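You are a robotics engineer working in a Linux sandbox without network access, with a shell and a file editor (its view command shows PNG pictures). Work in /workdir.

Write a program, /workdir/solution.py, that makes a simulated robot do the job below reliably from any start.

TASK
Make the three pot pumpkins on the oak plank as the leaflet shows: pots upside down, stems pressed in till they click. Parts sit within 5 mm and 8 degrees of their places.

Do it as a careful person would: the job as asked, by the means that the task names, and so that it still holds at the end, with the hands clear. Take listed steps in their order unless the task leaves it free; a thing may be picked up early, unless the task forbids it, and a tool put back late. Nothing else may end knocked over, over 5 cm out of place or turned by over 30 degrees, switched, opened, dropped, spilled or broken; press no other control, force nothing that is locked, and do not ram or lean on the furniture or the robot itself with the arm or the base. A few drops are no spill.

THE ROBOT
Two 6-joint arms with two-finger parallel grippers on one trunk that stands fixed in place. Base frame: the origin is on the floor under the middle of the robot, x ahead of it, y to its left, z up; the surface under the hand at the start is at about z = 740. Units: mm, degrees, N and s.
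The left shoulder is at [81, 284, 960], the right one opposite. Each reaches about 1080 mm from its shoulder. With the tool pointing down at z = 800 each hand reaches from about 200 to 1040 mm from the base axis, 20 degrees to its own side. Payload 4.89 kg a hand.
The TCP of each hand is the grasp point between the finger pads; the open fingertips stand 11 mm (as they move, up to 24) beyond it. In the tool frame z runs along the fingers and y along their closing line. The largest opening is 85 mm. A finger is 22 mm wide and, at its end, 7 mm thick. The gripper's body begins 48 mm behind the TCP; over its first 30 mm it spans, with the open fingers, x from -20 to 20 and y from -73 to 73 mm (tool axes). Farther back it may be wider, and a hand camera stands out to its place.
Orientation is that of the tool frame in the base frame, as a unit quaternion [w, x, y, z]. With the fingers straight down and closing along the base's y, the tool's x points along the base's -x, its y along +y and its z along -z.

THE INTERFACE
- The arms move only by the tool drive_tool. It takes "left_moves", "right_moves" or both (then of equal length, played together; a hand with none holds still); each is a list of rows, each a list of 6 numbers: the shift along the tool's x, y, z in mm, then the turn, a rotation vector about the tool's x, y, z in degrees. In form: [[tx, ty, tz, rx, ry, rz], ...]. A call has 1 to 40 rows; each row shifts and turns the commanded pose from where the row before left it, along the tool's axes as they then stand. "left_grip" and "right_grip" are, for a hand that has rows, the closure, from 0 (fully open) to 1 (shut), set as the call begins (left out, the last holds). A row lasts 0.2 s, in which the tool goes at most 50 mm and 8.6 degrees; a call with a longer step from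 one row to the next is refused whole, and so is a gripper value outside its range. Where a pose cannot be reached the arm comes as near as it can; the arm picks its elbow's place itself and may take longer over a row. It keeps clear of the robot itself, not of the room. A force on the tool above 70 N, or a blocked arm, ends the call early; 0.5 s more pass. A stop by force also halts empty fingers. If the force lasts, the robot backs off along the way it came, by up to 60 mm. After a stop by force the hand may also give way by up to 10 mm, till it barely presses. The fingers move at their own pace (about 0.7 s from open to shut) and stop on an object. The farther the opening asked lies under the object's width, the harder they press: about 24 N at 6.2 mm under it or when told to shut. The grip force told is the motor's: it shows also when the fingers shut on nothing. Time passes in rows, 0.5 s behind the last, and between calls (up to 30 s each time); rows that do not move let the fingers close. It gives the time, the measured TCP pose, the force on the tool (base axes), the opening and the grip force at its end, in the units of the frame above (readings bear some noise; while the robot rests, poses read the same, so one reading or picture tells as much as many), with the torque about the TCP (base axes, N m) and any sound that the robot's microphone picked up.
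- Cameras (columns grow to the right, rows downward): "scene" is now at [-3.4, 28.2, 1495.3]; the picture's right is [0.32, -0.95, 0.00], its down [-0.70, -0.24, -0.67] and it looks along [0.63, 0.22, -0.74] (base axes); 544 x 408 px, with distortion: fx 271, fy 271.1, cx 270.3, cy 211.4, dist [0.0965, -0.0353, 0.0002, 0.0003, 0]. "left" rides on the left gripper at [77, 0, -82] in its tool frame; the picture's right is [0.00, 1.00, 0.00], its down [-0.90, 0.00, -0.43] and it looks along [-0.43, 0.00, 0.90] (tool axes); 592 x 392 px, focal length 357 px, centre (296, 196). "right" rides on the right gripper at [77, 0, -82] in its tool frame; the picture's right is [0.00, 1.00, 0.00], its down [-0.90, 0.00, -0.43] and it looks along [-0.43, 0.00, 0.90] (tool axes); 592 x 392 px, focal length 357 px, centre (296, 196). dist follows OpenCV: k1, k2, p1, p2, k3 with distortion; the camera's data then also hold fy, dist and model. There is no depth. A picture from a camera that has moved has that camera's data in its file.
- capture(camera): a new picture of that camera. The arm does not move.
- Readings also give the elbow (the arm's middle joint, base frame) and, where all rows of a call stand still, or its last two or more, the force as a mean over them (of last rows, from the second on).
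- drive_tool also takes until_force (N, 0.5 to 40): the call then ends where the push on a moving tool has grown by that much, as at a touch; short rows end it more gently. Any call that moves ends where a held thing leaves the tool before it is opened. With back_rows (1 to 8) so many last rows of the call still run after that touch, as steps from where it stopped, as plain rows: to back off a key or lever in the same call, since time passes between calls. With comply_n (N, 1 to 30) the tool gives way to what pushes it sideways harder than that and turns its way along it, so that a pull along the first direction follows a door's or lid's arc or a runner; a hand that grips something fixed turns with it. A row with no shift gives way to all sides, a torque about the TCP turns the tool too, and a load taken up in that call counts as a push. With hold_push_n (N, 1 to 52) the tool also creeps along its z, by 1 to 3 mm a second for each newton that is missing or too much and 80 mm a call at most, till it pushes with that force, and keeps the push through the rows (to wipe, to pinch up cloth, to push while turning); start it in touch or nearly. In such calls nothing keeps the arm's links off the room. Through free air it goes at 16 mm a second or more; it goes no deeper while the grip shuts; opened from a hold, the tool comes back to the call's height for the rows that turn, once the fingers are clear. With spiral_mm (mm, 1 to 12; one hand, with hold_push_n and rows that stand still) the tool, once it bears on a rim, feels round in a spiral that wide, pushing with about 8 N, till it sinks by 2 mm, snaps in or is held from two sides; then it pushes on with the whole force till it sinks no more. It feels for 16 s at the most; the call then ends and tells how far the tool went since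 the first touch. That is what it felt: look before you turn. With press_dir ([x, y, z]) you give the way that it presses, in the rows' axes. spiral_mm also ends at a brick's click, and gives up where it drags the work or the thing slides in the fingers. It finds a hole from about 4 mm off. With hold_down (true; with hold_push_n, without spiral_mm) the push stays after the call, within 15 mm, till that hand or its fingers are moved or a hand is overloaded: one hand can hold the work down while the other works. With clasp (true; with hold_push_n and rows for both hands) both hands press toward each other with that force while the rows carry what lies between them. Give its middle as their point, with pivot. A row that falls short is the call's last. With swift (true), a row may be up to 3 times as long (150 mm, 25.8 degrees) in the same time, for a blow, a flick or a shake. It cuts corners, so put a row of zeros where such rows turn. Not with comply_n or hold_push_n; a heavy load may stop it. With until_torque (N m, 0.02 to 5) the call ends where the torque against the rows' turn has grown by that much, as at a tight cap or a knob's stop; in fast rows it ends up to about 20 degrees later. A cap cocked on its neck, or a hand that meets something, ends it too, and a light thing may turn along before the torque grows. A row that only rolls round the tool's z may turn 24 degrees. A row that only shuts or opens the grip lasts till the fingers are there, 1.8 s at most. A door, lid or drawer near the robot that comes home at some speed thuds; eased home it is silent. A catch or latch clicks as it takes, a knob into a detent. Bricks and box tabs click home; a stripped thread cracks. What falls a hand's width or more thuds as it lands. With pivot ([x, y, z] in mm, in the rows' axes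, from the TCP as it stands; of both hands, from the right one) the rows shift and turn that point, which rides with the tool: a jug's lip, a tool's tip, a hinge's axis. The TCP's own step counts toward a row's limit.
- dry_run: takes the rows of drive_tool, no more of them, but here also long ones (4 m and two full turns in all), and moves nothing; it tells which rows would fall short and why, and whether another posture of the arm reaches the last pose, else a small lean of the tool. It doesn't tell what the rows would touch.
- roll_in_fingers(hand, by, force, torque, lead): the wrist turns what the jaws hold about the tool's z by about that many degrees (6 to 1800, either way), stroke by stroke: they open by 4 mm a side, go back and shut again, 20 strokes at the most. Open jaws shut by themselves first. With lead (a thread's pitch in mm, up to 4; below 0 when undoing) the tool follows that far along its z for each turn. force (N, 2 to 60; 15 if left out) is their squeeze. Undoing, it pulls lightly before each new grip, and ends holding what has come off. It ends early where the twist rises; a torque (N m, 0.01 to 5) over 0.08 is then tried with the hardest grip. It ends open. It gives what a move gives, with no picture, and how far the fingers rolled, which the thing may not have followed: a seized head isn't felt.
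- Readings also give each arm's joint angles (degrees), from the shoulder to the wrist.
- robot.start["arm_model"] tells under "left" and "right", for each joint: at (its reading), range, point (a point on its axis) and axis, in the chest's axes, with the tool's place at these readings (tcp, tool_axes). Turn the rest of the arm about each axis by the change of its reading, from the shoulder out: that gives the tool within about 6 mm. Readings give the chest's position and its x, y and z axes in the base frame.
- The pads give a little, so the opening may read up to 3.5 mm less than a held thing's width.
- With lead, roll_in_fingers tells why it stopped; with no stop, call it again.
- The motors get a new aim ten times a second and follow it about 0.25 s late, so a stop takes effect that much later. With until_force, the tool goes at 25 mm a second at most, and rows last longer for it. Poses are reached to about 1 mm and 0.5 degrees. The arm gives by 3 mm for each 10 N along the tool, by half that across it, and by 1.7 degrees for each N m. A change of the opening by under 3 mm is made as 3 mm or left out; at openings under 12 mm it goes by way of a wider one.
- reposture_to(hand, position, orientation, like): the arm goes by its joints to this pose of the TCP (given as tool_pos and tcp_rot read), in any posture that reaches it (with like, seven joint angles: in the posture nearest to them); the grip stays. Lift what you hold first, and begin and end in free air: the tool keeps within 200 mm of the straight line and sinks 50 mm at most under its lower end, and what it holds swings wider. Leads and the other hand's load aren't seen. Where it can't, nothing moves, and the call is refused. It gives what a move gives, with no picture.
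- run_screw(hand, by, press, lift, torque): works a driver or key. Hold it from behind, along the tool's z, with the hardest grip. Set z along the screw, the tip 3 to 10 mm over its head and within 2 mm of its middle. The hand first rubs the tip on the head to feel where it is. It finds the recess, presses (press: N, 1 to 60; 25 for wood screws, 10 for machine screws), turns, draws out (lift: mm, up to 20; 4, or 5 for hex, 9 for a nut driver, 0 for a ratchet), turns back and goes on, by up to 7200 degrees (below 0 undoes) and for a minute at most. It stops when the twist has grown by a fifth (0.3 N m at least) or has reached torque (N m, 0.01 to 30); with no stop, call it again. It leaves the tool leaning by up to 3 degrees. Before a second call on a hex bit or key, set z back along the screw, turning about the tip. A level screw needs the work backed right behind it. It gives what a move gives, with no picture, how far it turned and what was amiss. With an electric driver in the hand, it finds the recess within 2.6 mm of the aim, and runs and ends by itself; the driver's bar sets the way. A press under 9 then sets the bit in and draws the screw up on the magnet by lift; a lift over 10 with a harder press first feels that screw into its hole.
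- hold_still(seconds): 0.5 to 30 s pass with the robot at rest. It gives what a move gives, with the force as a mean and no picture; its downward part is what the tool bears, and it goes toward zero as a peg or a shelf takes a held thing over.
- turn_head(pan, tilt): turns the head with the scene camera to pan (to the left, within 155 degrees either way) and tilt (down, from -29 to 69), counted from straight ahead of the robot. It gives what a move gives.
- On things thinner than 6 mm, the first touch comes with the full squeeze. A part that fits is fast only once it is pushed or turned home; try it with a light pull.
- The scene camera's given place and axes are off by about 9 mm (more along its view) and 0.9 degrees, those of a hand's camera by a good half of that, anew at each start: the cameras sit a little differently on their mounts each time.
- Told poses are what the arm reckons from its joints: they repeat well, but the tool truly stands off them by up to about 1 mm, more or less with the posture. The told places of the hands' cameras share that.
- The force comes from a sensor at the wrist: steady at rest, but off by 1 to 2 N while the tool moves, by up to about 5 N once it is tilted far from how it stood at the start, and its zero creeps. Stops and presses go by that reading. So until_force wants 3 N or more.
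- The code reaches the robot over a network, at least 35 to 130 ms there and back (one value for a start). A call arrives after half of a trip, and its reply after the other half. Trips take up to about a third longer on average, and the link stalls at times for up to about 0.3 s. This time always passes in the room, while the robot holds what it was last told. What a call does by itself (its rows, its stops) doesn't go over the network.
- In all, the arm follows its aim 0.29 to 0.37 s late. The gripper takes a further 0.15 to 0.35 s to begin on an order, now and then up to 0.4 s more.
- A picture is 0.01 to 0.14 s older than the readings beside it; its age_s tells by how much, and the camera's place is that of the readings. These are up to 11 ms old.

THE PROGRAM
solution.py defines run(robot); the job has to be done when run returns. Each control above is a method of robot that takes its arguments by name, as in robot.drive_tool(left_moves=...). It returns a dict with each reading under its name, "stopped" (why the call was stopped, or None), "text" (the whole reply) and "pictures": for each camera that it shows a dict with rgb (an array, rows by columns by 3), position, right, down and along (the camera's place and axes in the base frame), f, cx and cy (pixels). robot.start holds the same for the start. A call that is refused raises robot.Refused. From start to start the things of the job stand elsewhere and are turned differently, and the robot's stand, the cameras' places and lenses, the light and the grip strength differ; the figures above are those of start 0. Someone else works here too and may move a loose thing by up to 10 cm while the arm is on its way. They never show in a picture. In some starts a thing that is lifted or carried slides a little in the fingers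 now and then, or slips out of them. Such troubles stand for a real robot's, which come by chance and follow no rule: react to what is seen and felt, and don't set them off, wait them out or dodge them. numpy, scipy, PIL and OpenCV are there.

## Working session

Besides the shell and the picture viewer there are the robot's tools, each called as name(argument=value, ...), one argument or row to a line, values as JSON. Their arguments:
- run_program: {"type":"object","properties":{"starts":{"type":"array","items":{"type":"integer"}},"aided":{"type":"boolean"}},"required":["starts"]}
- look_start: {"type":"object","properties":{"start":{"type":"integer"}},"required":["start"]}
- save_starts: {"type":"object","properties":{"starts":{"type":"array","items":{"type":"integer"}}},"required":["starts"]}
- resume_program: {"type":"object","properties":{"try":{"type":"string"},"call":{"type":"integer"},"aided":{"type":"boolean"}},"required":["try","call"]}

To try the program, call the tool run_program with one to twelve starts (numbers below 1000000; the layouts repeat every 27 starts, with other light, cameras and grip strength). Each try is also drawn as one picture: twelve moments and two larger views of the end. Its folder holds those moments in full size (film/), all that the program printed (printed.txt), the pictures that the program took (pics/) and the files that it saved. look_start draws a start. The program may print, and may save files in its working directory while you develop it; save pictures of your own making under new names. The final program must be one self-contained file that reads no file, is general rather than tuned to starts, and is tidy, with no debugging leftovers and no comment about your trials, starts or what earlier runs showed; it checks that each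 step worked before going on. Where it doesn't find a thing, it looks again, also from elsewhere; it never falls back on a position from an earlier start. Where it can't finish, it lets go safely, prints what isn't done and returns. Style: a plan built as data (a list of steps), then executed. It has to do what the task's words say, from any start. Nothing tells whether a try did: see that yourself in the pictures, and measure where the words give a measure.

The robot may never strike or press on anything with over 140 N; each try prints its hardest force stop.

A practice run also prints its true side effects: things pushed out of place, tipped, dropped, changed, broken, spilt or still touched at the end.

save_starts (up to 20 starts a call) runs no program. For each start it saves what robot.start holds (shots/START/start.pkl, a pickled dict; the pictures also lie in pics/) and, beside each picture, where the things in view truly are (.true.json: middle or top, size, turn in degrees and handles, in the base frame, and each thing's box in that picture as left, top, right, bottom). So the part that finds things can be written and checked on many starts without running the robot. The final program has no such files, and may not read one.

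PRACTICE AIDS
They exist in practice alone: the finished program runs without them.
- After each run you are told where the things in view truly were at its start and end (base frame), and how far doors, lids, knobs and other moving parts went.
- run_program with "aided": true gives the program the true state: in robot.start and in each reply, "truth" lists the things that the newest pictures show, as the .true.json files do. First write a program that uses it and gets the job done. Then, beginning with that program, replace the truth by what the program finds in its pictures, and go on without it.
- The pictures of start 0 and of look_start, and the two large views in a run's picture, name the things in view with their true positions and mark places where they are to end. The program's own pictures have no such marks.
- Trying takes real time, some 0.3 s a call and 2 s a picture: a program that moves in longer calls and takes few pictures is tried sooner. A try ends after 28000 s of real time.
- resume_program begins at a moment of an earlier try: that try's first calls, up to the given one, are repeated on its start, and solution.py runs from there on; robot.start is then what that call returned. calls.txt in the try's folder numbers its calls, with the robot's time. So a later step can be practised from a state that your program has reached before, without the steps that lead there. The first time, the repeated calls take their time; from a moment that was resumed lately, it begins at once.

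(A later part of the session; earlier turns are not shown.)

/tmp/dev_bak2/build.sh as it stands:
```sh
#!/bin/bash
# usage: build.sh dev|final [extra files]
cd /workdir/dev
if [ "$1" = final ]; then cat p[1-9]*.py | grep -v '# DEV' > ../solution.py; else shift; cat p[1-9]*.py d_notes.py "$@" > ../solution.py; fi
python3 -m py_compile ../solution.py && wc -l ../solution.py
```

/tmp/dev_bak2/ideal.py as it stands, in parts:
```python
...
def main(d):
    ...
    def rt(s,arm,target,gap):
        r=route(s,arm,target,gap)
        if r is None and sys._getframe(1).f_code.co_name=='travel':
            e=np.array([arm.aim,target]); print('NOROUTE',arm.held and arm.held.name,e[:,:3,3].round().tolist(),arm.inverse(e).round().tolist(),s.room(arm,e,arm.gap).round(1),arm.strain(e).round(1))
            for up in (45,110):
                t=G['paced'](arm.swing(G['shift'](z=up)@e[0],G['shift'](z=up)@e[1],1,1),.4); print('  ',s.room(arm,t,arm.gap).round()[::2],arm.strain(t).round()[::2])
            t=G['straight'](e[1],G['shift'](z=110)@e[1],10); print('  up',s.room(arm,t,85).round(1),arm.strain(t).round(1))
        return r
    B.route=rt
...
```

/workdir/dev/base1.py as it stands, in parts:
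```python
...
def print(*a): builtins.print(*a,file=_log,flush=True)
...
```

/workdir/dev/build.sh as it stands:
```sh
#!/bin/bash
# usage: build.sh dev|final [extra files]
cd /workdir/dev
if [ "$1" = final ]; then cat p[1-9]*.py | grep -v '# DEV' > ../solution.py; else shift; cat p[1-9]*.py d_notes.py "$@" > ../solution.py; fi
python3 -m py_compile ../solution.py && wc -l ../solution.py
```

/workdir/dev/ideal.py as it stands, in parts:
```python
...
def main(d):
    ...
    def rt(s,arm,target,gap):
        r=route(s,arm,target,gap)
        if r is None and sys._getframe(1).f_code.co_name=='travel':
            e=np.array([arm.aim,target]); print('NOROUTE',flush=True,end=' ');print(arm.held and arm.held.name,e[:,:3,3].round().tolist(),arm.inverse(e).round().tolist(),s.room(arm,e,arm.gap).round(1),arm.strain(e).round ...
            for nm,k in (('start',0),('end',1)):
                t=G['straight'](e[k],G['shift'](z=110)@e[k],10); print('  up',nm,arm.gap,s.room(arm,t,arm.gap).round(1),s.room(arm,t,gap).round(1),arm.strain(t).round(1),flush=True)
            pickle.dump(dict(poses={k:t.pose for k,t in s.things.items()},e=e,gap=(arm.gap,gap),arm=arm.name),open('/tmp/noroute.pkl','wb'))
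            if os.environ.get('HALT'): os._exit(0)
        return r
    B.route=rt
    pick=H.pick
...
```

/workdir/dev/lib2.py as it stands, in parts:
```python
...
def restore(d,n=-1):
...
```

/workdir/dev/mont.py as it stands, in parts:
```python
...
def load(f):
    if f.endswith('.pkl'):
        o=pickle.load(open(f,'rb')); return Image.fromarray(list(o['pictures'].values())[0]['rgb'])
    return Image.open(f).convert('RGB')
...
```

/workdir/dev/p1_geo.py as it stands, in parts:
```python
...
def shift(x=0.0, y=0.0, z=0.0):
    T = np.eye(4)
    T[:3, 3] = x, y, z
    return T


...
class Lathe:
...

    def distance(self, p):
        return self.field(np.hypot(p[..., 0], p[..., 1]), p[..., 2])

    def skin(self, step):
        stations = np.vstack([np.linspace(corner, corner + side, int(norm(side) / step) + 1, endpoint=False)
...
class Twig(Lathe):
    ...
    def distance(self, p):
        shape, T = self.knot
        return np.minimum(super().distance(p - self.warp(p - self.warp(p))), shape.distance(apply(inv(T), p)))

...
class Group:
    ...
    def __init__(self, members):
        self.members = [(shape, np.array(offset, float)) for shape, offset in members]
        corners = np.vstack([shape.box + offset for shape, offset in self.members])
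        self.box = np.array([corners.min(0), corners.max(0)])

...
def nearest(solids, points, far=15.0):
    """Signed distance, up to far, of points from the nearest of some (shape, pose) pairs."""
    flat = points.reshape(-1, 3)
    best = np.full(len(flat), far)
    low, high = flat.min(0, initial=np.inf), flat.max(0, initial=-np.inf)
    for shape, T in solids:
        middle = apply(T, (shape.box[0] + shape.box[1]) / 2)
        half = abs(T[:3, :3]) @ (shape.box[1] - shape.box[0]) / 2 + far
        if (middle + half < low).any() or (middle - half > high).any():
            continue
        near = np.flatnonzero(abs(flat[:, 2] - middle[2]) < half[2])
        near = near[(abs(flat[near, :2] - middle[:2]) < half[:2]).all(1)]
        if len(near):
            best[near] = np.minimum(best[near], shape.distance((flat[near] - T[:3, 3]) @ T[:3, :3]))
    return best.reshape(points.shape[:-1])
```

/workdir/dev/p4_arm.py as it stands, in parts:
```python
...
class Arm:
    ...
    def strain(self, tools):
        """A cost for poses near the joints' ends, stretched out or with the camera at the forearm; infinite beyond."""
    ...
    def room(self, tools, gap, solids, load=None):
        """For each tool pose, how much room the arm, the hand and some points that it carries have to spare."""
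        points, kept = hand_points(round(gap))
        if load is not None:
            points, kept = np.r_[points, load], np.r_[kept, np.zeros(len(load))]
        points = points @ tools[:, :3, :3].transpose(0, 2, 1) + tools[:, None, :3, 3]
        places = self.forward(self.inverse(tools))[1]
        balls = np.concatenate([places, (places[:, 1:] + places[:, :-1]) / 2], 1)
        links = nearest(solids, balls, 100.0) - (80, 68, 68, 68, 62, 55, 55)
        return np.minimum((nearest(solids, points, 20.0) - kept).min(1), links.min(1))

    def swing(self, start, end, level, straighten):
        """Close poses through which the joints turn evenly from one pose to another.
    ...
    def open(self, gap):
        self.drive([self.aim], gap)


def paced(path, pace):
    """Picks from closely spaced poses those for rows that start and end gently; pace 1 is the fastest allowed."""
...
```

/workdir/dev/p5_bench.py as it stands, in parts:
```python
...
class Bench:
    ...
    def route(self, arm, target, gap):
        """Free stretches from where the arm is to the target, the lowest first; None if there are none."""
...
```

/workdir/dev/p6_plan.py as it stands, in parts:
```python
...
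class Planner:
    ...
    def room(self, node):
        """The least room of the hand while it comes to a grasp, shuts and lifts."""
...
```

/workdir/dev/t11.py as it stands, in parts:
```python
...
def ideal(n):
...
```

```bash
cd /workdir && export OMP_NUM_THREADS=1 && (timeout 560 python3 dev/ideal.py runs/017_start63 runs/017_start64 runs/017_start65 runs/017_start66 > /tmp/a1.txt 2>&1 & timeout 560 python3 dev/ideal.py runs/017_start67 runs/017_start68 runs/017_start69 runs/017_start70 > /tmp/a2.txt 2>&1; wait); cat /tmp/a1.txt /tmp/a2.txt
```

```text
The three pumpkins are made.
9 88 s sim 450.0 lpL lpL mpL mpL lpL lpL fcL scL tcL glL ylL rlL bsR bsL csR ksR
The three pumpkins are made.
10 93 s sim 449.2 lpL lpL mpL mpL lpL lpL fcL scL tcL glL ylL rlL csL ksR bsR bsL
The three pumpkins are made.
11 61 s sim 446.6 lpL lpL mpL mpL lpL lpL fcL scL tcL glL ylL rlR bsR bsL csL ksR
The three pumpkins are made.
12 71 s sim 500.8 lpL lpL mpL mpL lpL lpL fcL scL tcL glL ylL rlL bsR bsL csR csL ksR
The three pumpkins are made.
13 87 s sim 486.4 lpL lpL mpL mpL lpL lpL fcL scL tcL glL ylL rlL bsR bsL csR ksR ksL
The three pumpkins are made.
14 93 s sim 522.8 lpL lpL mpL mpL lpL lpL fcL scL tcL glL ylL rlR rlL bsR bsL ksL csR csL
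The three pumpkins are made.
15 64 s sim 572.6 lpL lpL mpL mpL lpL lpL fcL scL tcL glR glL ylR ylL rlR rlL bsR bsL ksR csL
NOROUTE None [[607.0, 359.0, 846.0], [575.0, 494.0, 801.0]] [[12.0, 41.0, 90.0, 88.0, 142.0, -120.0], [-46.0, 35.0, 112.0, 98.0, 40.0, 40.0]] [12.6  5.4] [0. 0.]
   [14. 14. 14. 14. 14. 14. 14. 14. 14. 14. 14. 14. 14. 14. 14. 14. 14. 14. 14. 14. 14. 14. 14. 14. 14. 14. 14. 14. 14. 14. 14. 14. 14. 14. 14. 14. 14. 14. 14.] [0. 0. 0. 0. 0. 0. 0. 0. 0. 0. 0. 0. 0. 0. 0. 0. 0. 0. 0. 0. 0. 0. 0. 0. 0. 0. 0. 0. 0. 0. 0. 0. 0. 0. 0. 0. 0. 0. 0.]
   [14. 14. 14. 14. 14. 14. 14. 14. 14. 14. 14. 14. 14. 14. 14. 14. 14. 14. 14. 14. 14. 14. 14. 14. 14. 14. 14. 14. 14. 14. 14. 14. 14. 14. 14. 14. 14. 14. 14.] [0. 0. 0. 0. 0. 0. 0. 0. 0. 0. 0. 0. 0. 0. 0. 0. 0. 0. 0. 0. 0. 0. 0. 0. 0. 0. 0. 0. 0. 0. 0. 0. 0. 0. 0. 0. 0. 0. 0.]
  up [14. 14. 14. 14. 14. 14. 14. 14. 14. 14. 14.] [0. 0. 0. 0. 0. 0. 0. 0. 0. 0. 0.]
NOROUTE None [[607.0, 359.0, 846.0], [566.0, 486.0, 809.0]] [[12.0, 41.0, 90.0, 88.0, 142.0, -120.0], [-47.0, 27.0, 126.0, 127.0, 39.0, 47.0]] [12.6  5.1] [0. 0.]
   [14. 14. 14. 14. 14. 14. 14. 14. 14. 14. 14. 14. 14. 14. 14. 14. 14. 14. 14. 14. 14. 14. 14. 14. 14. 14. 14. 14. 14. 14. 14. 14. 14. 14. 14. 14. 14. 14. 14. 14. 14.] [0. 0. 0. 0. 0. 0. 0. 0. 0. 0. 0. 0. 0. 0. 0. 0. 0. 0. 0. 0. 0. 0. 0. 0. 0. 0. 0. 0. 0. 0. 0. 0. 0. 0. 0. 0. 0. 0. 0. 0. 0.]
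   [14. 14. 14. 14. 14. 14. 14. 14. 14. 14. 14. 14. 14. 14. 14. 14. 14. 14. 14. 14. 14. 14. 14. 14. 14. 14. 14. 14. 14. 14. 14. 14. 14. 14. 14. 14. 14. 14. 14. 14. 14.] [0. 0. 0. 0. 0. 0. 0. 0. 0. 0. 0. 0. 0. 0. 0. 0. 0. 0. 0. 0. 0. 0. 0. 0. 0. 0. 0. 0. 0. 0. 0. 0. 0. 0. 0. 0. 0. 0. 0. 0. 0.]
  up [14. 14. 14. 14. 14. 14. 14. 14. 14. 14. 14.] [0. 0. 0. 0. 0. 0. 0. 0. 0. 0. 0.]
NOROUTE None [[607.0, 359.0, 846.0], [579.0, 484.0, 817.0]] [[12.0, 41.0, 90.0, 88.0, 142.0, -120.0], [-40.0, 27.0, 115.0, 116.0, 52.0, -120.0]] [12.6  6.1] [0. 0.]
   [14. 14. 14. 14. 14. 14. 14. 14. 14. 14. 14. 14. 14. 14. 14. 14. 14. 14. 14. 14. 14.] [0. 0. 0. 0. 0. 0. 0. 0. 0. 0. 0. 0. 0. 0. 0. 0. 0. 0. 0. 0. 0.]
   [14. 14. 14. 14. 14. 14. 14. 14. 14. 14. 14. 14. 14. 14. 14. 14. 14. 14. 14. 14. 14.] [0. 0. 0. 0. 0. 0. 0. 0. 0. 0. 0. 0. 0. 0. 0. 0. 0. 0. 0. 0. 0.]
  up [14. 14. 14. 14. 14. 14. 14. 14. 14. 14. 14.] [0. 0. 0. 0. 0. 0. 0. 0. 0. 0. 0.]
NOROUTE None [[607.0, 359.0, 846.0], [567.0, 480.0, 817.0]] [[12.0, 41.0, 90.0, 88.0, 142.0, -120.0], [-43.0, 23.0, 128.0, 137.0, 46.0, -122.0]] [12.6  6.1] [0. 0.]
   [14. 14. 14. 14. 14. 14. 14. 14. 14. 14. 14. 14. 14. 14. 14. 14. 14. 14. 14. 14. 14. 14.] [0. 0. 0. 0. 0. 0. 0. 0. 0. 0. 0. 0. 0. 0. 0. 0. 0. 0. 0. 0. 0. 0.]
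   [14. 14. 14. 14. 14. 14. 14. 14. 14. 14. 14. 14. 14. 14. 14. 14. 14. 14. 14. 14. 14. 14.] [0. 0. 0. 0. 0. 0. 0. 0. 0. 0. 0. 0. 0. 0. 0. 0. 0. 0. 0. 0. 0. 0.]
  up [14. 14. 14. 14. 14. 14. 14. 14. 14. 14. 14.] [0. 0. 0. 0. 0. 0. 0. 0. 0. 0. 0.]
NOROUTE None [[607.0, 359.0, 846.0], [592.0, 430.0, 870.0]] [[12.0, 41.0, 90.0, 88.0, 142.0, -120.0], [-16.0, 16.0, 115.0, 131.0, 90.0, -16.0]] [12.6 14. ] [0. 0.]
   [14. 14. 14. 14. 14. 14. 14. 14. 14. 14. 14. 14. 14. 14. 14. 14. 14. 14. 14. 14. 14. 14. 14. 14. 14. 14.] [0. 0. 0. 0. 0. 0. 0. 0. 0. 0. 0. 0. 0. 0. 0. 0. 0. 0. 0. 0. 0. 0. 0. 0. 0. 0.]
   [14. 14. 14. 14. 14. 14. 14. 14. 14. 14. 14. 14. 14. 14. 14. 14. 14. 14. 14. 14. 14. 14. 14. 14. 14. 14.] [0. 0. 0. 0. 0. 0. 0. 0. 0. 0. 0. 0. 0. 0. 0. 0. 0. 0. 0. 0. 0. 0. 0. 0. 0. 0.]
  up [14. 14. 14. 14. 14. 14. 14. 14. 14. 14. 14.] [0. 0. 0. 0. 0. 0. 0. 0. 0. 0. 0.]
NOROUTE None [[607.0, 359.0, 846.0], [592.0, 430.0, 870.0]] [[12.0, 41.0, 90.0, 88.0, 142.0, -120.0], [-16.0, 16.0, 115.0, 131.0, 90.0, -16.0]] [12.6 14. ] [0. 0.]
   [14. 14. 14. 14. 14. 14. 14. 14. 14. 14. 14. 14. 14. 14. 14. 14. 14. 14. 14. 14. 14. 14. 14. 14. 14. 14.] [0. 0. 0. 0. 0. 0. 0. 0. 0. 0. 0. 0. 0. 0. 0. 0. 0. 0. 0. 0. 0. 0. 0. 0. 0. 0.]
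   [14. 14. 14. 14. 14. 14. 14. 14. 14. 14. 14. 14. 14. 14. 14. 14. 14. 14. 14. 14. 14. 14. 14. 14. 14. 14.] [0. 0. 0. 0. 0. 0. 0. 0. 0. 0. 0. 0. 0. 0. 0. 0. 0. 0. 0. 0. 0. 0. 0. 0. 0. 0.]
  up [14. 14. 14. 14. 14. 14. 14. 14. 14. 14. 14.] [0. 0. 0. 0. 0. 0. 0. 0. 0. 0. 0.]
NOROUTE None [[607.0, 359.0, 846.0], [592.0, 430.0, 870.0]] [[12.0, 41.0, 90.0, 88.0, 142.0, -120.0], [-16.0, 16.0, 115.0, 131.0, 90.0, -16.0]] [12.6 14. ] [0. 0.]
   [14. 14. 14. 14. 14. 14. 14. 14. 14. 14. 14. 14. 14. 14. 14. 14. 14. 14. 14. 14. 14. 14. 14. 14. 14. 14.] [0. 0. 0. 0. 0. 0. 0. 0. 0. 0. 0. 0. 0. 0. 0. 0. 0. 0. 0. 0. 0. 0. 0. 0. 0. 0.]
   [14. 14. 14. 14. 14. 14. 14. 14. 14. 14. 14. 14. 14. 14. 14. 14. 14. 14. 14. 14. 14. 14. 14. 14. 14. 14.] [0. 0. 0. 0. 0. 0. 0. 0. 0. 0. 0. 0. 0. 0. 0. 0. 0. 0. 0. 0. 0. 0. 0. 0. 0. 0.]
  up [14. 14. 14. 14. 14. 14. 14. 14. 14. 14. 14.] [0. 0. 0. 0. 0. 0. 0. 0. 0. 0. 0.]
NOROUTE None [[607.0, 359.0, 846.0], [592.0, 430.0, 870.0]] [[12.0, 41.0, 90.0, 88.0, 142.0, -120.0], [-16.0, 16.0, 115.0, 131.0, 90.0, -16.0]] [12.6 14. ] [0. 0.]
   [14. 14. 14. 14. 14. 14. 14. 14. 14. 14. 14. 14. 14. 14. 14. 14. 14. 14. 14. 14. 14. 14. 14. 14. 14. 14.] [0. 0. 0. 0. 0. 0. 0. 0. 0. 0. 0. 0. 0. 0. 0. 0. 0. 0. 0. 0. 0. 0. 0. 0. 0. 0.]
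   [14. 14. 14. 14. 14. 14. 14. 14. 14. 14. 14. 14. 14. 14. 14. 14. 14. 14. 14. 14. 14. 14. 14. 14. 14. 14.] [0. 0. 0. 0. 0. 0. 0. 0. 0. 0. 0. 0. 0. 0. 0. 0. 0. 0. 0. 0. 0. 0. 0. 0. 0. 0.]
  up [14. 14. 14. 14. 14. 14. 14. 14. 14. 14. 14.] [0. 0. 0. 0. 0. 0. 0. 0. 0. 0. 0.]
NOROUTE None [[607.0, 359.0, 846.0], [592.0, 430.0, 870.0]] [[12.0, 41.0, 90.0, 88.0, 142.0, -120.0], [-16.0, 16.0, 115.0, 131.0, 90.0, -16.0]] [12.6 14. ] [0. 0.]
   [14. 14. 14. 14. 14. 14. 14. 14. 14. 14. 14. 14. 14. 14. 14. 14. 14. 14. 14. 14. 14. 14. 14. 14. 14. 14.] [0. 0. 0. 0. 0. 0. 0. 0. 0. 0. 0. 0. 0. 0. 0. 0. 0. 0. 0. 0. 0. 0. 0. 0. 0. 0.]
   [14. 14. 14. 14. 14. 14. 14. 14. 14. 14. 14. 14. 14. 14. 14. 14. 14. 14. 14. 14. 14. 14. 14. 14. 14. 14.] [0. 0. 0. 0. 0. 0. 0. 0. 0. 0. 0. 0. 0. 0. 0. 0. 0. 0. 0. 0. 0. 0. 0. 0. 0. 0.]
  up [14. 14. 14. 14. 14. 14. 14. 14. 14. 14. 14.] [0. 0. 0. 0. 0. 0. 0. 0. 0. 0. 0.]
NOROUTE None [[607.0, 359.0, 846.0], [659.0, 216.0, 862.0]] [[12.0, 41.0, 90.0, 88.0, 142.0, -120.0], [7.0, 33.0, 88.0, 109.0, 92.0, -99.0]] [12.6 14. ] [0. 0.]
   [14. 14. 14. 14. 14. 14. 14. 14. 14. 14. 14. 14.] [0. 0. 0. 0. 0. 0. 0. 0. 0. 0. 0. 0.]
   [14. 14. 14. 14. 14. 14. 14. 14. 14. 14. 14. 14.] [0. 0. 0. 0. 0. 0. 0. 0. 0. 0. 0. 0.]
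  up [14. 14. 14. 14. 14. 14. 14. 14. 14. 14. 14.] [0. 0. 0. 0. 0. 0. 0. 0. 0. 0. 0.]
NOROUTE None [[607.0, 359.0, 846.0], [661.0, 226.0, 862.0]] [[12.0, 41.0, 90.0, 88.0, 142.0, -120.0], [5.0, 32.0, 88.0, 109.0, 89.0, -86.0]] [12.6 14. ] [0. 0.]
   [14. 14. 14. 14. 14. 14. 14. 14. 14. 14. 14. 14. 14. 14.] [0. 0. 0. 0. 0. 0. 0. 0. 0. 0. 0. 0. 0. 0.]
   [14. 14. 14. 14. 14. 14. 14. 14. 14. 14. 14. 14. 14. 14.] [0. 0. 0. 0. 0. 0. 0. 0. 0. 0. 0. 0. 0. 0.]
  up [14. 14. 14. 14. 14. 14. 14. 14. 14. 14. 14.] [0. 0. 0. 0. 0. 0. 0. 0. 0. 0. 0.]
NOROUTE None [[607.0, 359.0, 846.0], [655.0, 207.0, 862.0]] [[12.0, 41.0, 90.0, 88.0, 142.0, -120.0], [9.0, 33.0, 88.0, 110.0, 94.0, -112.0]] [12.6 14. ] [0. 0.]
   [14. 14. 14. 14. 14. 14. 14. 14. 14. 14.] [0. 0. 0. 0. 0. 0. 0. 0. 0. 0.]
   [14. 14. 14. 14. 14. 14. 14. 14. 14. 14.] [0. 0. 0. 0. 0. 0. 0. 0. 0. 0.]
  up [14. 14. 14. 14. 14. 14. 14. 14. 14. 14. 14.] [0. 0. 0. 0. 0. 0. 0. 0. 0. 0. 0.]
NOROUTE None [[607.0, 359.0, 846.0], [659.0, 237.0, 862.0]] [[12.0, 41.0, 90.0, 88.0, 142.0, -120.0], [3.0, 31.0, 90.0, 111.0, 87.0, -74.0]] [12.6 14. ] [0. 0.]
   [14. 14. 14. 14. 14. 14. 14. 14. 14. 14. 14. 14. 14. 14. 14. 14.] [0. 0. 0. 0. 0. 0. 0. 0. 0. 0. 0. 0. 0. 0. 0. 0.]
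   [14. 14. 14. 14. 14. 14. 14. 14. 14. 14. 14. 14. 14. 14. 14. 14.] [0. 0. 0. 0. 0. 0. 0. 0. 0. 0. 0. 0. 0. 0. 0. 0.]
  up [14. 14. 14. 14. 14. 14. 14. 14. 14. 14. 14.] [0. 0. 0. 0. 0. 0. 0. 0. 0. 0. 0.]
The three pumpkins are made.
16 186 s sim 513.6 lpL lpL mpL mpL mpL mpL mpL lpL lpL lpL lpL lpL lpL mpL fcL scL tcR glL ylL rlL csL ksR ksR bsR bsL
```

```bash
cd /workdir && export OMP_NUM_THREADS=1 && python3 - <<'EOF'
s=open('dev/ideal.py').read()
i=s.index("            for up in (45,110):"); j=s.index("        return r\n")
s=s[:i]+'''            for nm,k in (('start',0),('end',1)):
                t=G['straight'](e[k],G['shift'](z=110)@e[k],10); print('  up',nm,arm.gap,s.room(arm,t,arm.gap).round(1),s.room(arm,t,gap).round(1),arm.strain(t).round(1))
            pickle.dump(dict(poses={k:t.pose for k,t in s.things.items()},e=e,gap=(arm.gap,gap),arm=arm.name),open('/tmp/noroute.pkl','wb'))
            if os.environ.get('HALT'): os._exit(0)
'''+s[j:]
s=s.replace("print('NOROUTE',","print('NOROUTE',flush=True,end=' ');print(").replace("arm.strain(t).round(1))\n            pickle","arm.strain(t).round(1),flush=True)\n            pickle")
open('dev/ideal.py','w').write(s)
EOF
HALT=1 timeout 500 python3 dev/ideal.py runs/017_start70; grep -v "^  d" /tmp/id16/log.txt | cut -c1-250 | tail; grep "^  d" /tmp/id16/log.txt | tail -8 | cut -c1-200
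```

```text
NOROUTE None [[607.0, 359.0, 846.0], [575.0, 494.0, 801.0]] [[12.0, 41.0, 90.0, 88.0, 142.0, -120.0], [-46.0, 35.0, 112.0, 98.0, 40.0, 40.0]] [12.6  5.4] [0. 0.]
  up start 26.250470566602147 [12.6 14.  14.  14.  14.  14.  14.  14.  14.  14.  14. ] [ 2.4 12.5 14.  14.  14.  14.  14.  14.  14.  14.  14. ] [0. 0. 0. 0. 0. 0. 0. 0. 0. 0. 0.]
  up end 26.250470566602147 [ 5.4  9.5 14.  14.  14.  14.  14.  14.  14.  14.  14. ] [14. 14. 14. 14. 14. 14. 14. 14. 14. 14. 14.] [0. 0. 0. 0. 0. 0. 0. 0. 0. 0. 0.]
plan large pot 50 20 [(0, 'L', 39, 0, 1.8, 5.4, 46), (128, 'L', 39, 0, 1.4, 5.4, 60)]
plan large pot 51 8 [(0, 'L', 50, 0, 0.0, 5.4, 46), (128, 'L', 50, 0, 1.4, 5.4, 60)]
lowered large pot -2.0 [0. 0. 0.]
sits? large pot [ 0. -0.  0.] 0.0 0
STEP Step(picture=2, action='set_down', part='middle pot', boss=1, turn=0) call 24
plan middle pot 50 267 [(0, 'L', 1, 0, 0.1, 7.1, 12), (11, 'L', 1, 0, 1.6, 4.4, 63), (11, 'L', 26, 0, 1.7, 7.6, 65), (335, 'L', 26, 0, 1.3, 9.0, 40)]
plan middle pot 51 106 [(0, 'L', 50, 0, 0.0, 7.1, 12), (11, 'L', 50, 0, 1.6, 4.4, 63), (11, 'L', 26, 0, 1.7, 7.6, 65), (335, 'L', 26, 0, 1.3, 9.0, 40)]
lowered middle pot -2.0 [0. 0. 0.]
sits? middle pot [-329.9 -196.6   31.1] 104.8 0
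plan middle pot 50 8 [(0, 'L', 26, 0, 1.7, 7.6, 65), (334, 'L', 26, 0, 1.3, 9.0, 40)]
  d28 t=69.8 l n=14 to [658.  314.  816.9] err [ 0.  0. -0.] F [0.0, 0.0, 0.0] gap 26.250470566602147 0.0 {'force': 6}  ['click']
  d29 t=70.6 l n=1 to [658.  314.  816.9] err [ 0.  0. -0.] F [0.0, 0.0, 0.0] gap 9.25047056660215 0.0 {'_grip': 1.0}  ['click']
  d30 t=72.2 l n=5 to [658.  314.  846.9] err [ 0. -0.  0.] F [0.0, 0.0, 0.0] gap 9.25047056660215 0.0 {}  ['click']
  d31 t=80.8 l n=40 to [593.6 406.5 852.9] err [ 0. -0.  0.] F [0.0, 0.0, 0.0] gap 9.25047056660215 0.0 {}  ['click']
  d32 t=81.6 l n=1 to [593.6 406.5 850.9] err [-0. -0. -0.] F [0.0, 0.0, 0.0] gap 9.25047056660215 0.0 {}  ['click']
  d33 t=85.0 l n=14 to [593.6 406.5 820.9] err [ 0. -0.  0.] F [0.0, 0.0, 0.0] gap 9.25047056660215 0.0 {'force': 4.5}  ['click']
  d34 t=85.8 l n=1 to [593.6 406.5 820.9] err [ 0. -0.  0.] F [0.0, 0.0, 0.0] gap 26.250470566602147 0.0 {'_grip': 0.69}  ['click']
  d35 t=87.8 l n=7 to [607.1 359.5 846.1] err [ 0.  0. -0.] F [0.0, 0.0, 0.0] gap 26.250470566602147 0.0 {}  ['click']
```

```bash
cd /workdir && export OMP_NUM_THREADS=1 && cat > /tmp/nr.py <<'EOF'
exec(open('dev/lib2.py').read())
o=pickle.load(open('/tmp/noroute.pkl','rb')); b,arm,v=restore('runs/017_start70',20)
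for k,T in o['poses'].items(): b.things[k].pose=T
for a in b.arms: a.held=None; a.aim=a.home
arm=b.arms[o['arm']=='right']; e=o['e']; arm.aim=e[0]; arm.reading=dict(arm.reading); arm.reading[arm.name+'_finger_gap']=o['gap'][0]
print(b.route(arm,e[1],85) is None, arm.limits.tolist())
for up in (45,110,200):
    cs=[e[0],shift(z=up)@e[0],shift(z=up)@e[1],e[1]]
    for a,c in zip(cs,cs[1:]):
        t=paced(arm.swing(a,c,1,1),.3); print(up,b.room(arm,t,26).round(1)[::2],b.room(arm,t,85).round(1)[::2],arm.strain(t).round(1)[::2])
EOF
python3 /tmp/nr.py
```

```text
True [[-170.0, 170.0], [-95.0, 112.0], [2.0, 164.0], [-66.0, 273.0], [-170.0, 170.0], [-175.0, 175.0]]
45 [-53.  14.  14.] [-53.  14.  14.] [0. 0. 0.]
45 [14. 14. 14. 14. 14. 14. 14. 14. 14. 14. 14. 14. 14. 14. 14. 14. 14. 14. 14. 14. 14. 14. 14. 14. 14. 14. 14. 14. 14. 14. 14. 14. 14. 14. 14. 14. 14. 14. 14. 14. 14. 14.
 14. 14. 14. 14. 14. 14. 14. 14. 14. 14.] [14. 14. 14. 14. 14. 14. 14. 14. 14. 14. 14. 14. 14. 14. 14. 14. 14. 14. 14. 14. 14. 14. 14. 14. 14. 14. 14. 14. 14. 14. 14. 14. 14. 14. 14. 14. 14. 14. 14. 14. 14. 14.
 14. 14. 14. 14. 14. 14. 14. 14. 14. 14.] [0. 0. 0. 0. 0. 0. 0. 0. 0. 0. 0. 0. 0. 0. 0. 0. 0. 0. 0. 0. 0. 0. 0. 0. 0. 0. 0. 0. 0. 0. 0. 0. 0. 0. 0. 0. 0. 0. 0. 0. 0. 0. 0. 0. 0. 0. 0. 0. 0. 0. 0. 0.]
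45 [14.  12.2  5.4] [14. 14. 14.] [0. 0. 0.]
110 [-53.  14.  14.  14.  14.] [-53.  14.  14.  14.  14.] [0. 0. 0. 0. 0.]
110 [14. 14. 14. 14. 14. 14. 14. 14. 14. 14. 14. 14. 14. 14. 14. 14. 14. 14. 14. 14. 14. 14. 14. 14. 14. 14. 14. 14. 14. 14. 14. 14. 14. 14. 14. 14. 14. 14. 14. 14. 14. 14.
 14. 14. 14. 14. 14. 14. 14. 14. 14. 14.] [14. 14. 14. 14. 14. 14. 14. 14. 14. 14. 14. 14. 14. 14. 14. 14. 14. 14. 14. 14. 14. 14. 14. 14. 14. 14. 14. 14. 14. 14. 14. 14. 14. 14. 14. 14. 14. 14. 14. 14. 14. 14.
 14. 14. 14. 14. 14. 14. 14. 14. 14. 14.] [0. 0. 0. 0. 0. 0. 0. 0. 0. 0. 0. 0. 0. 0. 0. 0. 0. 0. 0. 0. 0. 0. 0. 0. 0. 0. 0. 0. 0. 0. 0. 0. 0. 0. 0. 0. 0. 0. 0. 0. 0. 0. 0. 0. 0. 0. 0. 0. 0. 0. 0. 0.]
110 [14.  14.  14.  14.   5.4] [14. 14. 14. 14. 14.] [0. 0. 0. 0. 0.]
200 [-53.  14.  14.  14.  14.  14.  14.  14.] [-53.  14.  14.  14.  14.  14.  14.  14.] [0. 0. 0. 0. 0. 0. 0. 0.]
200 [14. 14. 14. 14. 14. 14. 14. 14. 14. 14. 14. 14. 14. 14. 14. 14. 14. 14. 14. 14. 14. 14. 14. 14. 14. 14. 14. 14. 14. 14. 14. 14. 14. 14. 14. 14. 14. 14. 14. 14. 14. 14.
 14. 14. 14. 14. 14. 14. 14. 14. 14. 14.] [14. 14. 14. 14. 14. 14. 14. 14. 14. 14. 14. 14. 14. 14. 14. 14. 14. 14. 14. 14. 14. 14. 14. 14. 14. 14. 14. 14. 14. 14. 14. 14. 14. 14. 14. 14. 14. 14. 14. 14. 14. 14.
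 14. 14. 14. 14. 14. 14. 14. 14. 14. 14.] [0. 0. 0. 0. 0. 0. 0. 0. 0. 0. 0. 0. 0. 0. 0. 0. 0. 0. 0. 0. 0. 0. 0. 0. 0. 0. 0. 0. 0. 0. 0. 0. 0. 0. 0. 0. 0. 0. 0. 0. 0. 0. 0. 0. 0. 0. 0. 0. 0. 0. 0. 0.]
200 [14.  14.  14.  14.  14.  14.  14.   8.5] [14. 14. 14. 14. 14. 14. 14. 14.] [0. 0. 0. 0. 0. 0. 0. 0.]
```

```bash
cd /workdir && export OMP_NUM_THREADS=1 && python3 - <<'EOF'
def sub(f, a, b):
    s = open(f).read(); assert s.count(a) == 1, (f, a, s.count(a)); open(f, 'w').write(s.replace(a, b))
sub('dev/p1_geo.py', '''    def distance(self, p):
        return nearest([(shape, shift(*offset)) for shape, offset in self.members], p)

''', '')
sub('dev/p1_geo.py', '''        corners = np.vstack([shape.box + offset for shape, offset in self.members])
''', '''        self.solids = [(shape, shift(*offset)) for shape, offset in members]
        corners = np.vstack([shape.box + offset for shape, offset in self.members])
''')
sub('dev/p1_geo.py', '''            best[near] = np.minimum(best[near], shape.distance((flat[near] - T[:3, 3]) @ T[:3, :3]))
''', '''            local = (flat[near] - T[:3, 3]) @ T[:3, :3]
            found = nearest(shape.solids, local, far) if isinstance(shape, Group) else shape.distance(local)
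            best[near] = np.minimum(best[near], found)
''')
sub('dev/p4_arm.py', "nearest(solids, balls, 100.0) - (80, 68, 68, 68, 62, 55, 55)", "nearest(solids, balls, 125.0) - (105, 88, 88, 88, 80, 72, 72)")
EOF
grep -n "\.distance(" dev/p*.py; dev/build.sh dev; python3 /tmp/nr.py | head -2 | cut -c1-150
ls -d runs/015_start{54..62} runs/017_start{63..74} runs/018_start{75..80} > /tmp/all27.txt
(python3 dev/ideal.py $(sed -n '1~2p' /tmp/all27.txt) > /tmp/a1.txt 2>&1 & python3 dev/ideal.py $(sed -n '2~2p' /tmp/all27.txt) > /tmp/a2.txt 2>&1; wait); cat /tmp/a1.txt /tmp/a2.txt | grep -v "^The three" | cut -c1-220
```

```text
dev/p1_geo.py:188:        return np.minimum(super().distance(p - self.warp(p - self.warp(p))), shape.distance(apply(inv(T), p)))
dev/p1_geo.py:294:            found = nearest(shape.solids, local, far) if isinstance(shape, Group) else shape.distance(local)
1809 ../solution.py
False [[-170.0, 170.0], [-95.0, 112.0], [2.0, 164.0], [-66.0, 273.0], [-170.0, 170.0], [-175.0, 175.0]]
45 [14. 14. 14.] [ 7.9 14.  14. ] [0. 0. 0.]
Still running in the background as job /tmp/bash_jobs.1000/605e63503e5f (pid 7885).
```

```bash
cat /tmp/a1.txt /tmp/a2.txt | grep -c "^The three"; cat /tmp/a1.txt /tmp/a2.txt | grep -v "^The three" | cut -c1-220
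```

```text
27
0 69 s sim 448.8 lpL lpL mpL mpL lpL lpL fcL scL tcL glL ylL rlL bsR bsL csR ksL
2 77 s sim 455.4 lpL lpL mpL mpL lpL lpL fcL scL tcL glL ylL rlL bsL bsL csR ksR
4 81 s sim 487.4 lpL lpL mpL mpL lpL lpL fcL scL tcL glL ylL rlR bsR bsL ksR csL* csL
6 99 s sim 454.0 lpL lpL mpR mpL lpL lpL fcL scL tcR glL ylL rlR bsR bsL csL ksR
8 62 s sim 512.2 lpL lpL mpL mpL lpL lpL fcL scL tcL glL ylL rlL bsR bsL csR csL ksL ksL
10 72 s sim 449.8 lpL lpL mpL mpL lpL lpL fcL scL tcL glL ylL rlL csL ksR bsR bsL
12 64 s sim 490.0 lpL lpL mpL mpL lpL lpL fcL scL tcL glL ylL rlL bsR bsL csR csL ksR
14 85 s sim 515.8 lpL lpL mpL mpL lpL lpL fcL scL tcL glL ylL rlR rlL bsR bsL ksL csR csL
16 127 s sim 480.2 lpL lpL mpL mpL lpL lpL fcL scL tcR glL ylL rlL csL ksR ksR bsR bsL
18 79 s sim 475.0 lpL lpL mpL mpL lpL lpL fcL scL tcL glL ylL rlR rlL bsL bsL csR ksR
20 158 s sim 475.4 lpL lpL mpL mpL lpL lpL fcL scL tcL glL ylL rlL bsL bsR bsL csL ksL
22 91 s sim 487.0 lpL lpL mpL mpL lpL lpL fcL scL tcL glL ylL rlL bsL bsL csL ksR ksL
24 74 s sim 499.6 lpL lpL mpL mpL lpL lpL fcL scL tcL glL ylL rlL bsR bsL csR ksR ksL
26 102 s sim 624.4 lpL lpL mpL mpL lpL lpL fcL scL tcL glL glL ylR ylL rlR rlL csR csL ksR ksL bsR bsL
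1 64 s sim 520.0 lpL lpL mpL mpL lpL lpL fcL scL tcL glL ylL ylL rlR rlL bsL bsL csL ksR
3 80 s sim 464.8 lpL lpL mpR mpL lpL lpL fcL scL tcL glL ylL rlR bsR bsL csR ksR
5 71 s sim 612.6 lpL lpL mpL mpL lpL lpR fcL scL tcR glR glL ylR ylL rlR rlR bsR bsL ksL csR* csL
7 66 s sim 459.0 lpL lpL mpL mpL lpL lpL fcL scL tcL glL ylL rlL bsR bsL csR ksR
9 61 s sim 444.2 lpL lpL mpL mpL lpL lpL fcL scL tcL glL ylL rlL bsR bsL csR ksR
11 53 s sim 442.8 lpL lpL mpL mpL lpL lpL fcL scL tcL glL ylL rlR bsR bsL csL ksR
13 65 s sim 475.8 lpL lpL mpL mpL lpL lpL fcL scL tcL glL ylL rlL bsR bsL csR ksR ksL
15 66 s sim 579.0 lpL lpL mpL mpL lpL lpL fcL scL tcL glR glL ylR ylL rlR rlL bsR bsL ksR csL
17 92 s sim 477.8 lpL lpR mpR mpL lpL lpL fcL scL tcR glL ylL rlR bsR bsL csL ksR
19 76 s sim 488.2 lpL lpL mpL mpL lpL lpL fcL scL tcL glL ylL rlR rlL bsL bsL csR ksR
21 89 s sim 452.0 lpL lpL mpL mpL lpL lpL fcL scL tcL glL ylL rlL bsR bsL csR ksR
23 102 s sim 445.2 lpL lpL mpL mpL lpL lpL fcL scL tcL glL ylL rlL csL ksR bsR bsL
25 119 s sim 489.6 lpL lpL mpL mpL lpL lpL fcL scL tcL glL ylL rlL csR ksR bsR* bsR bsL
```

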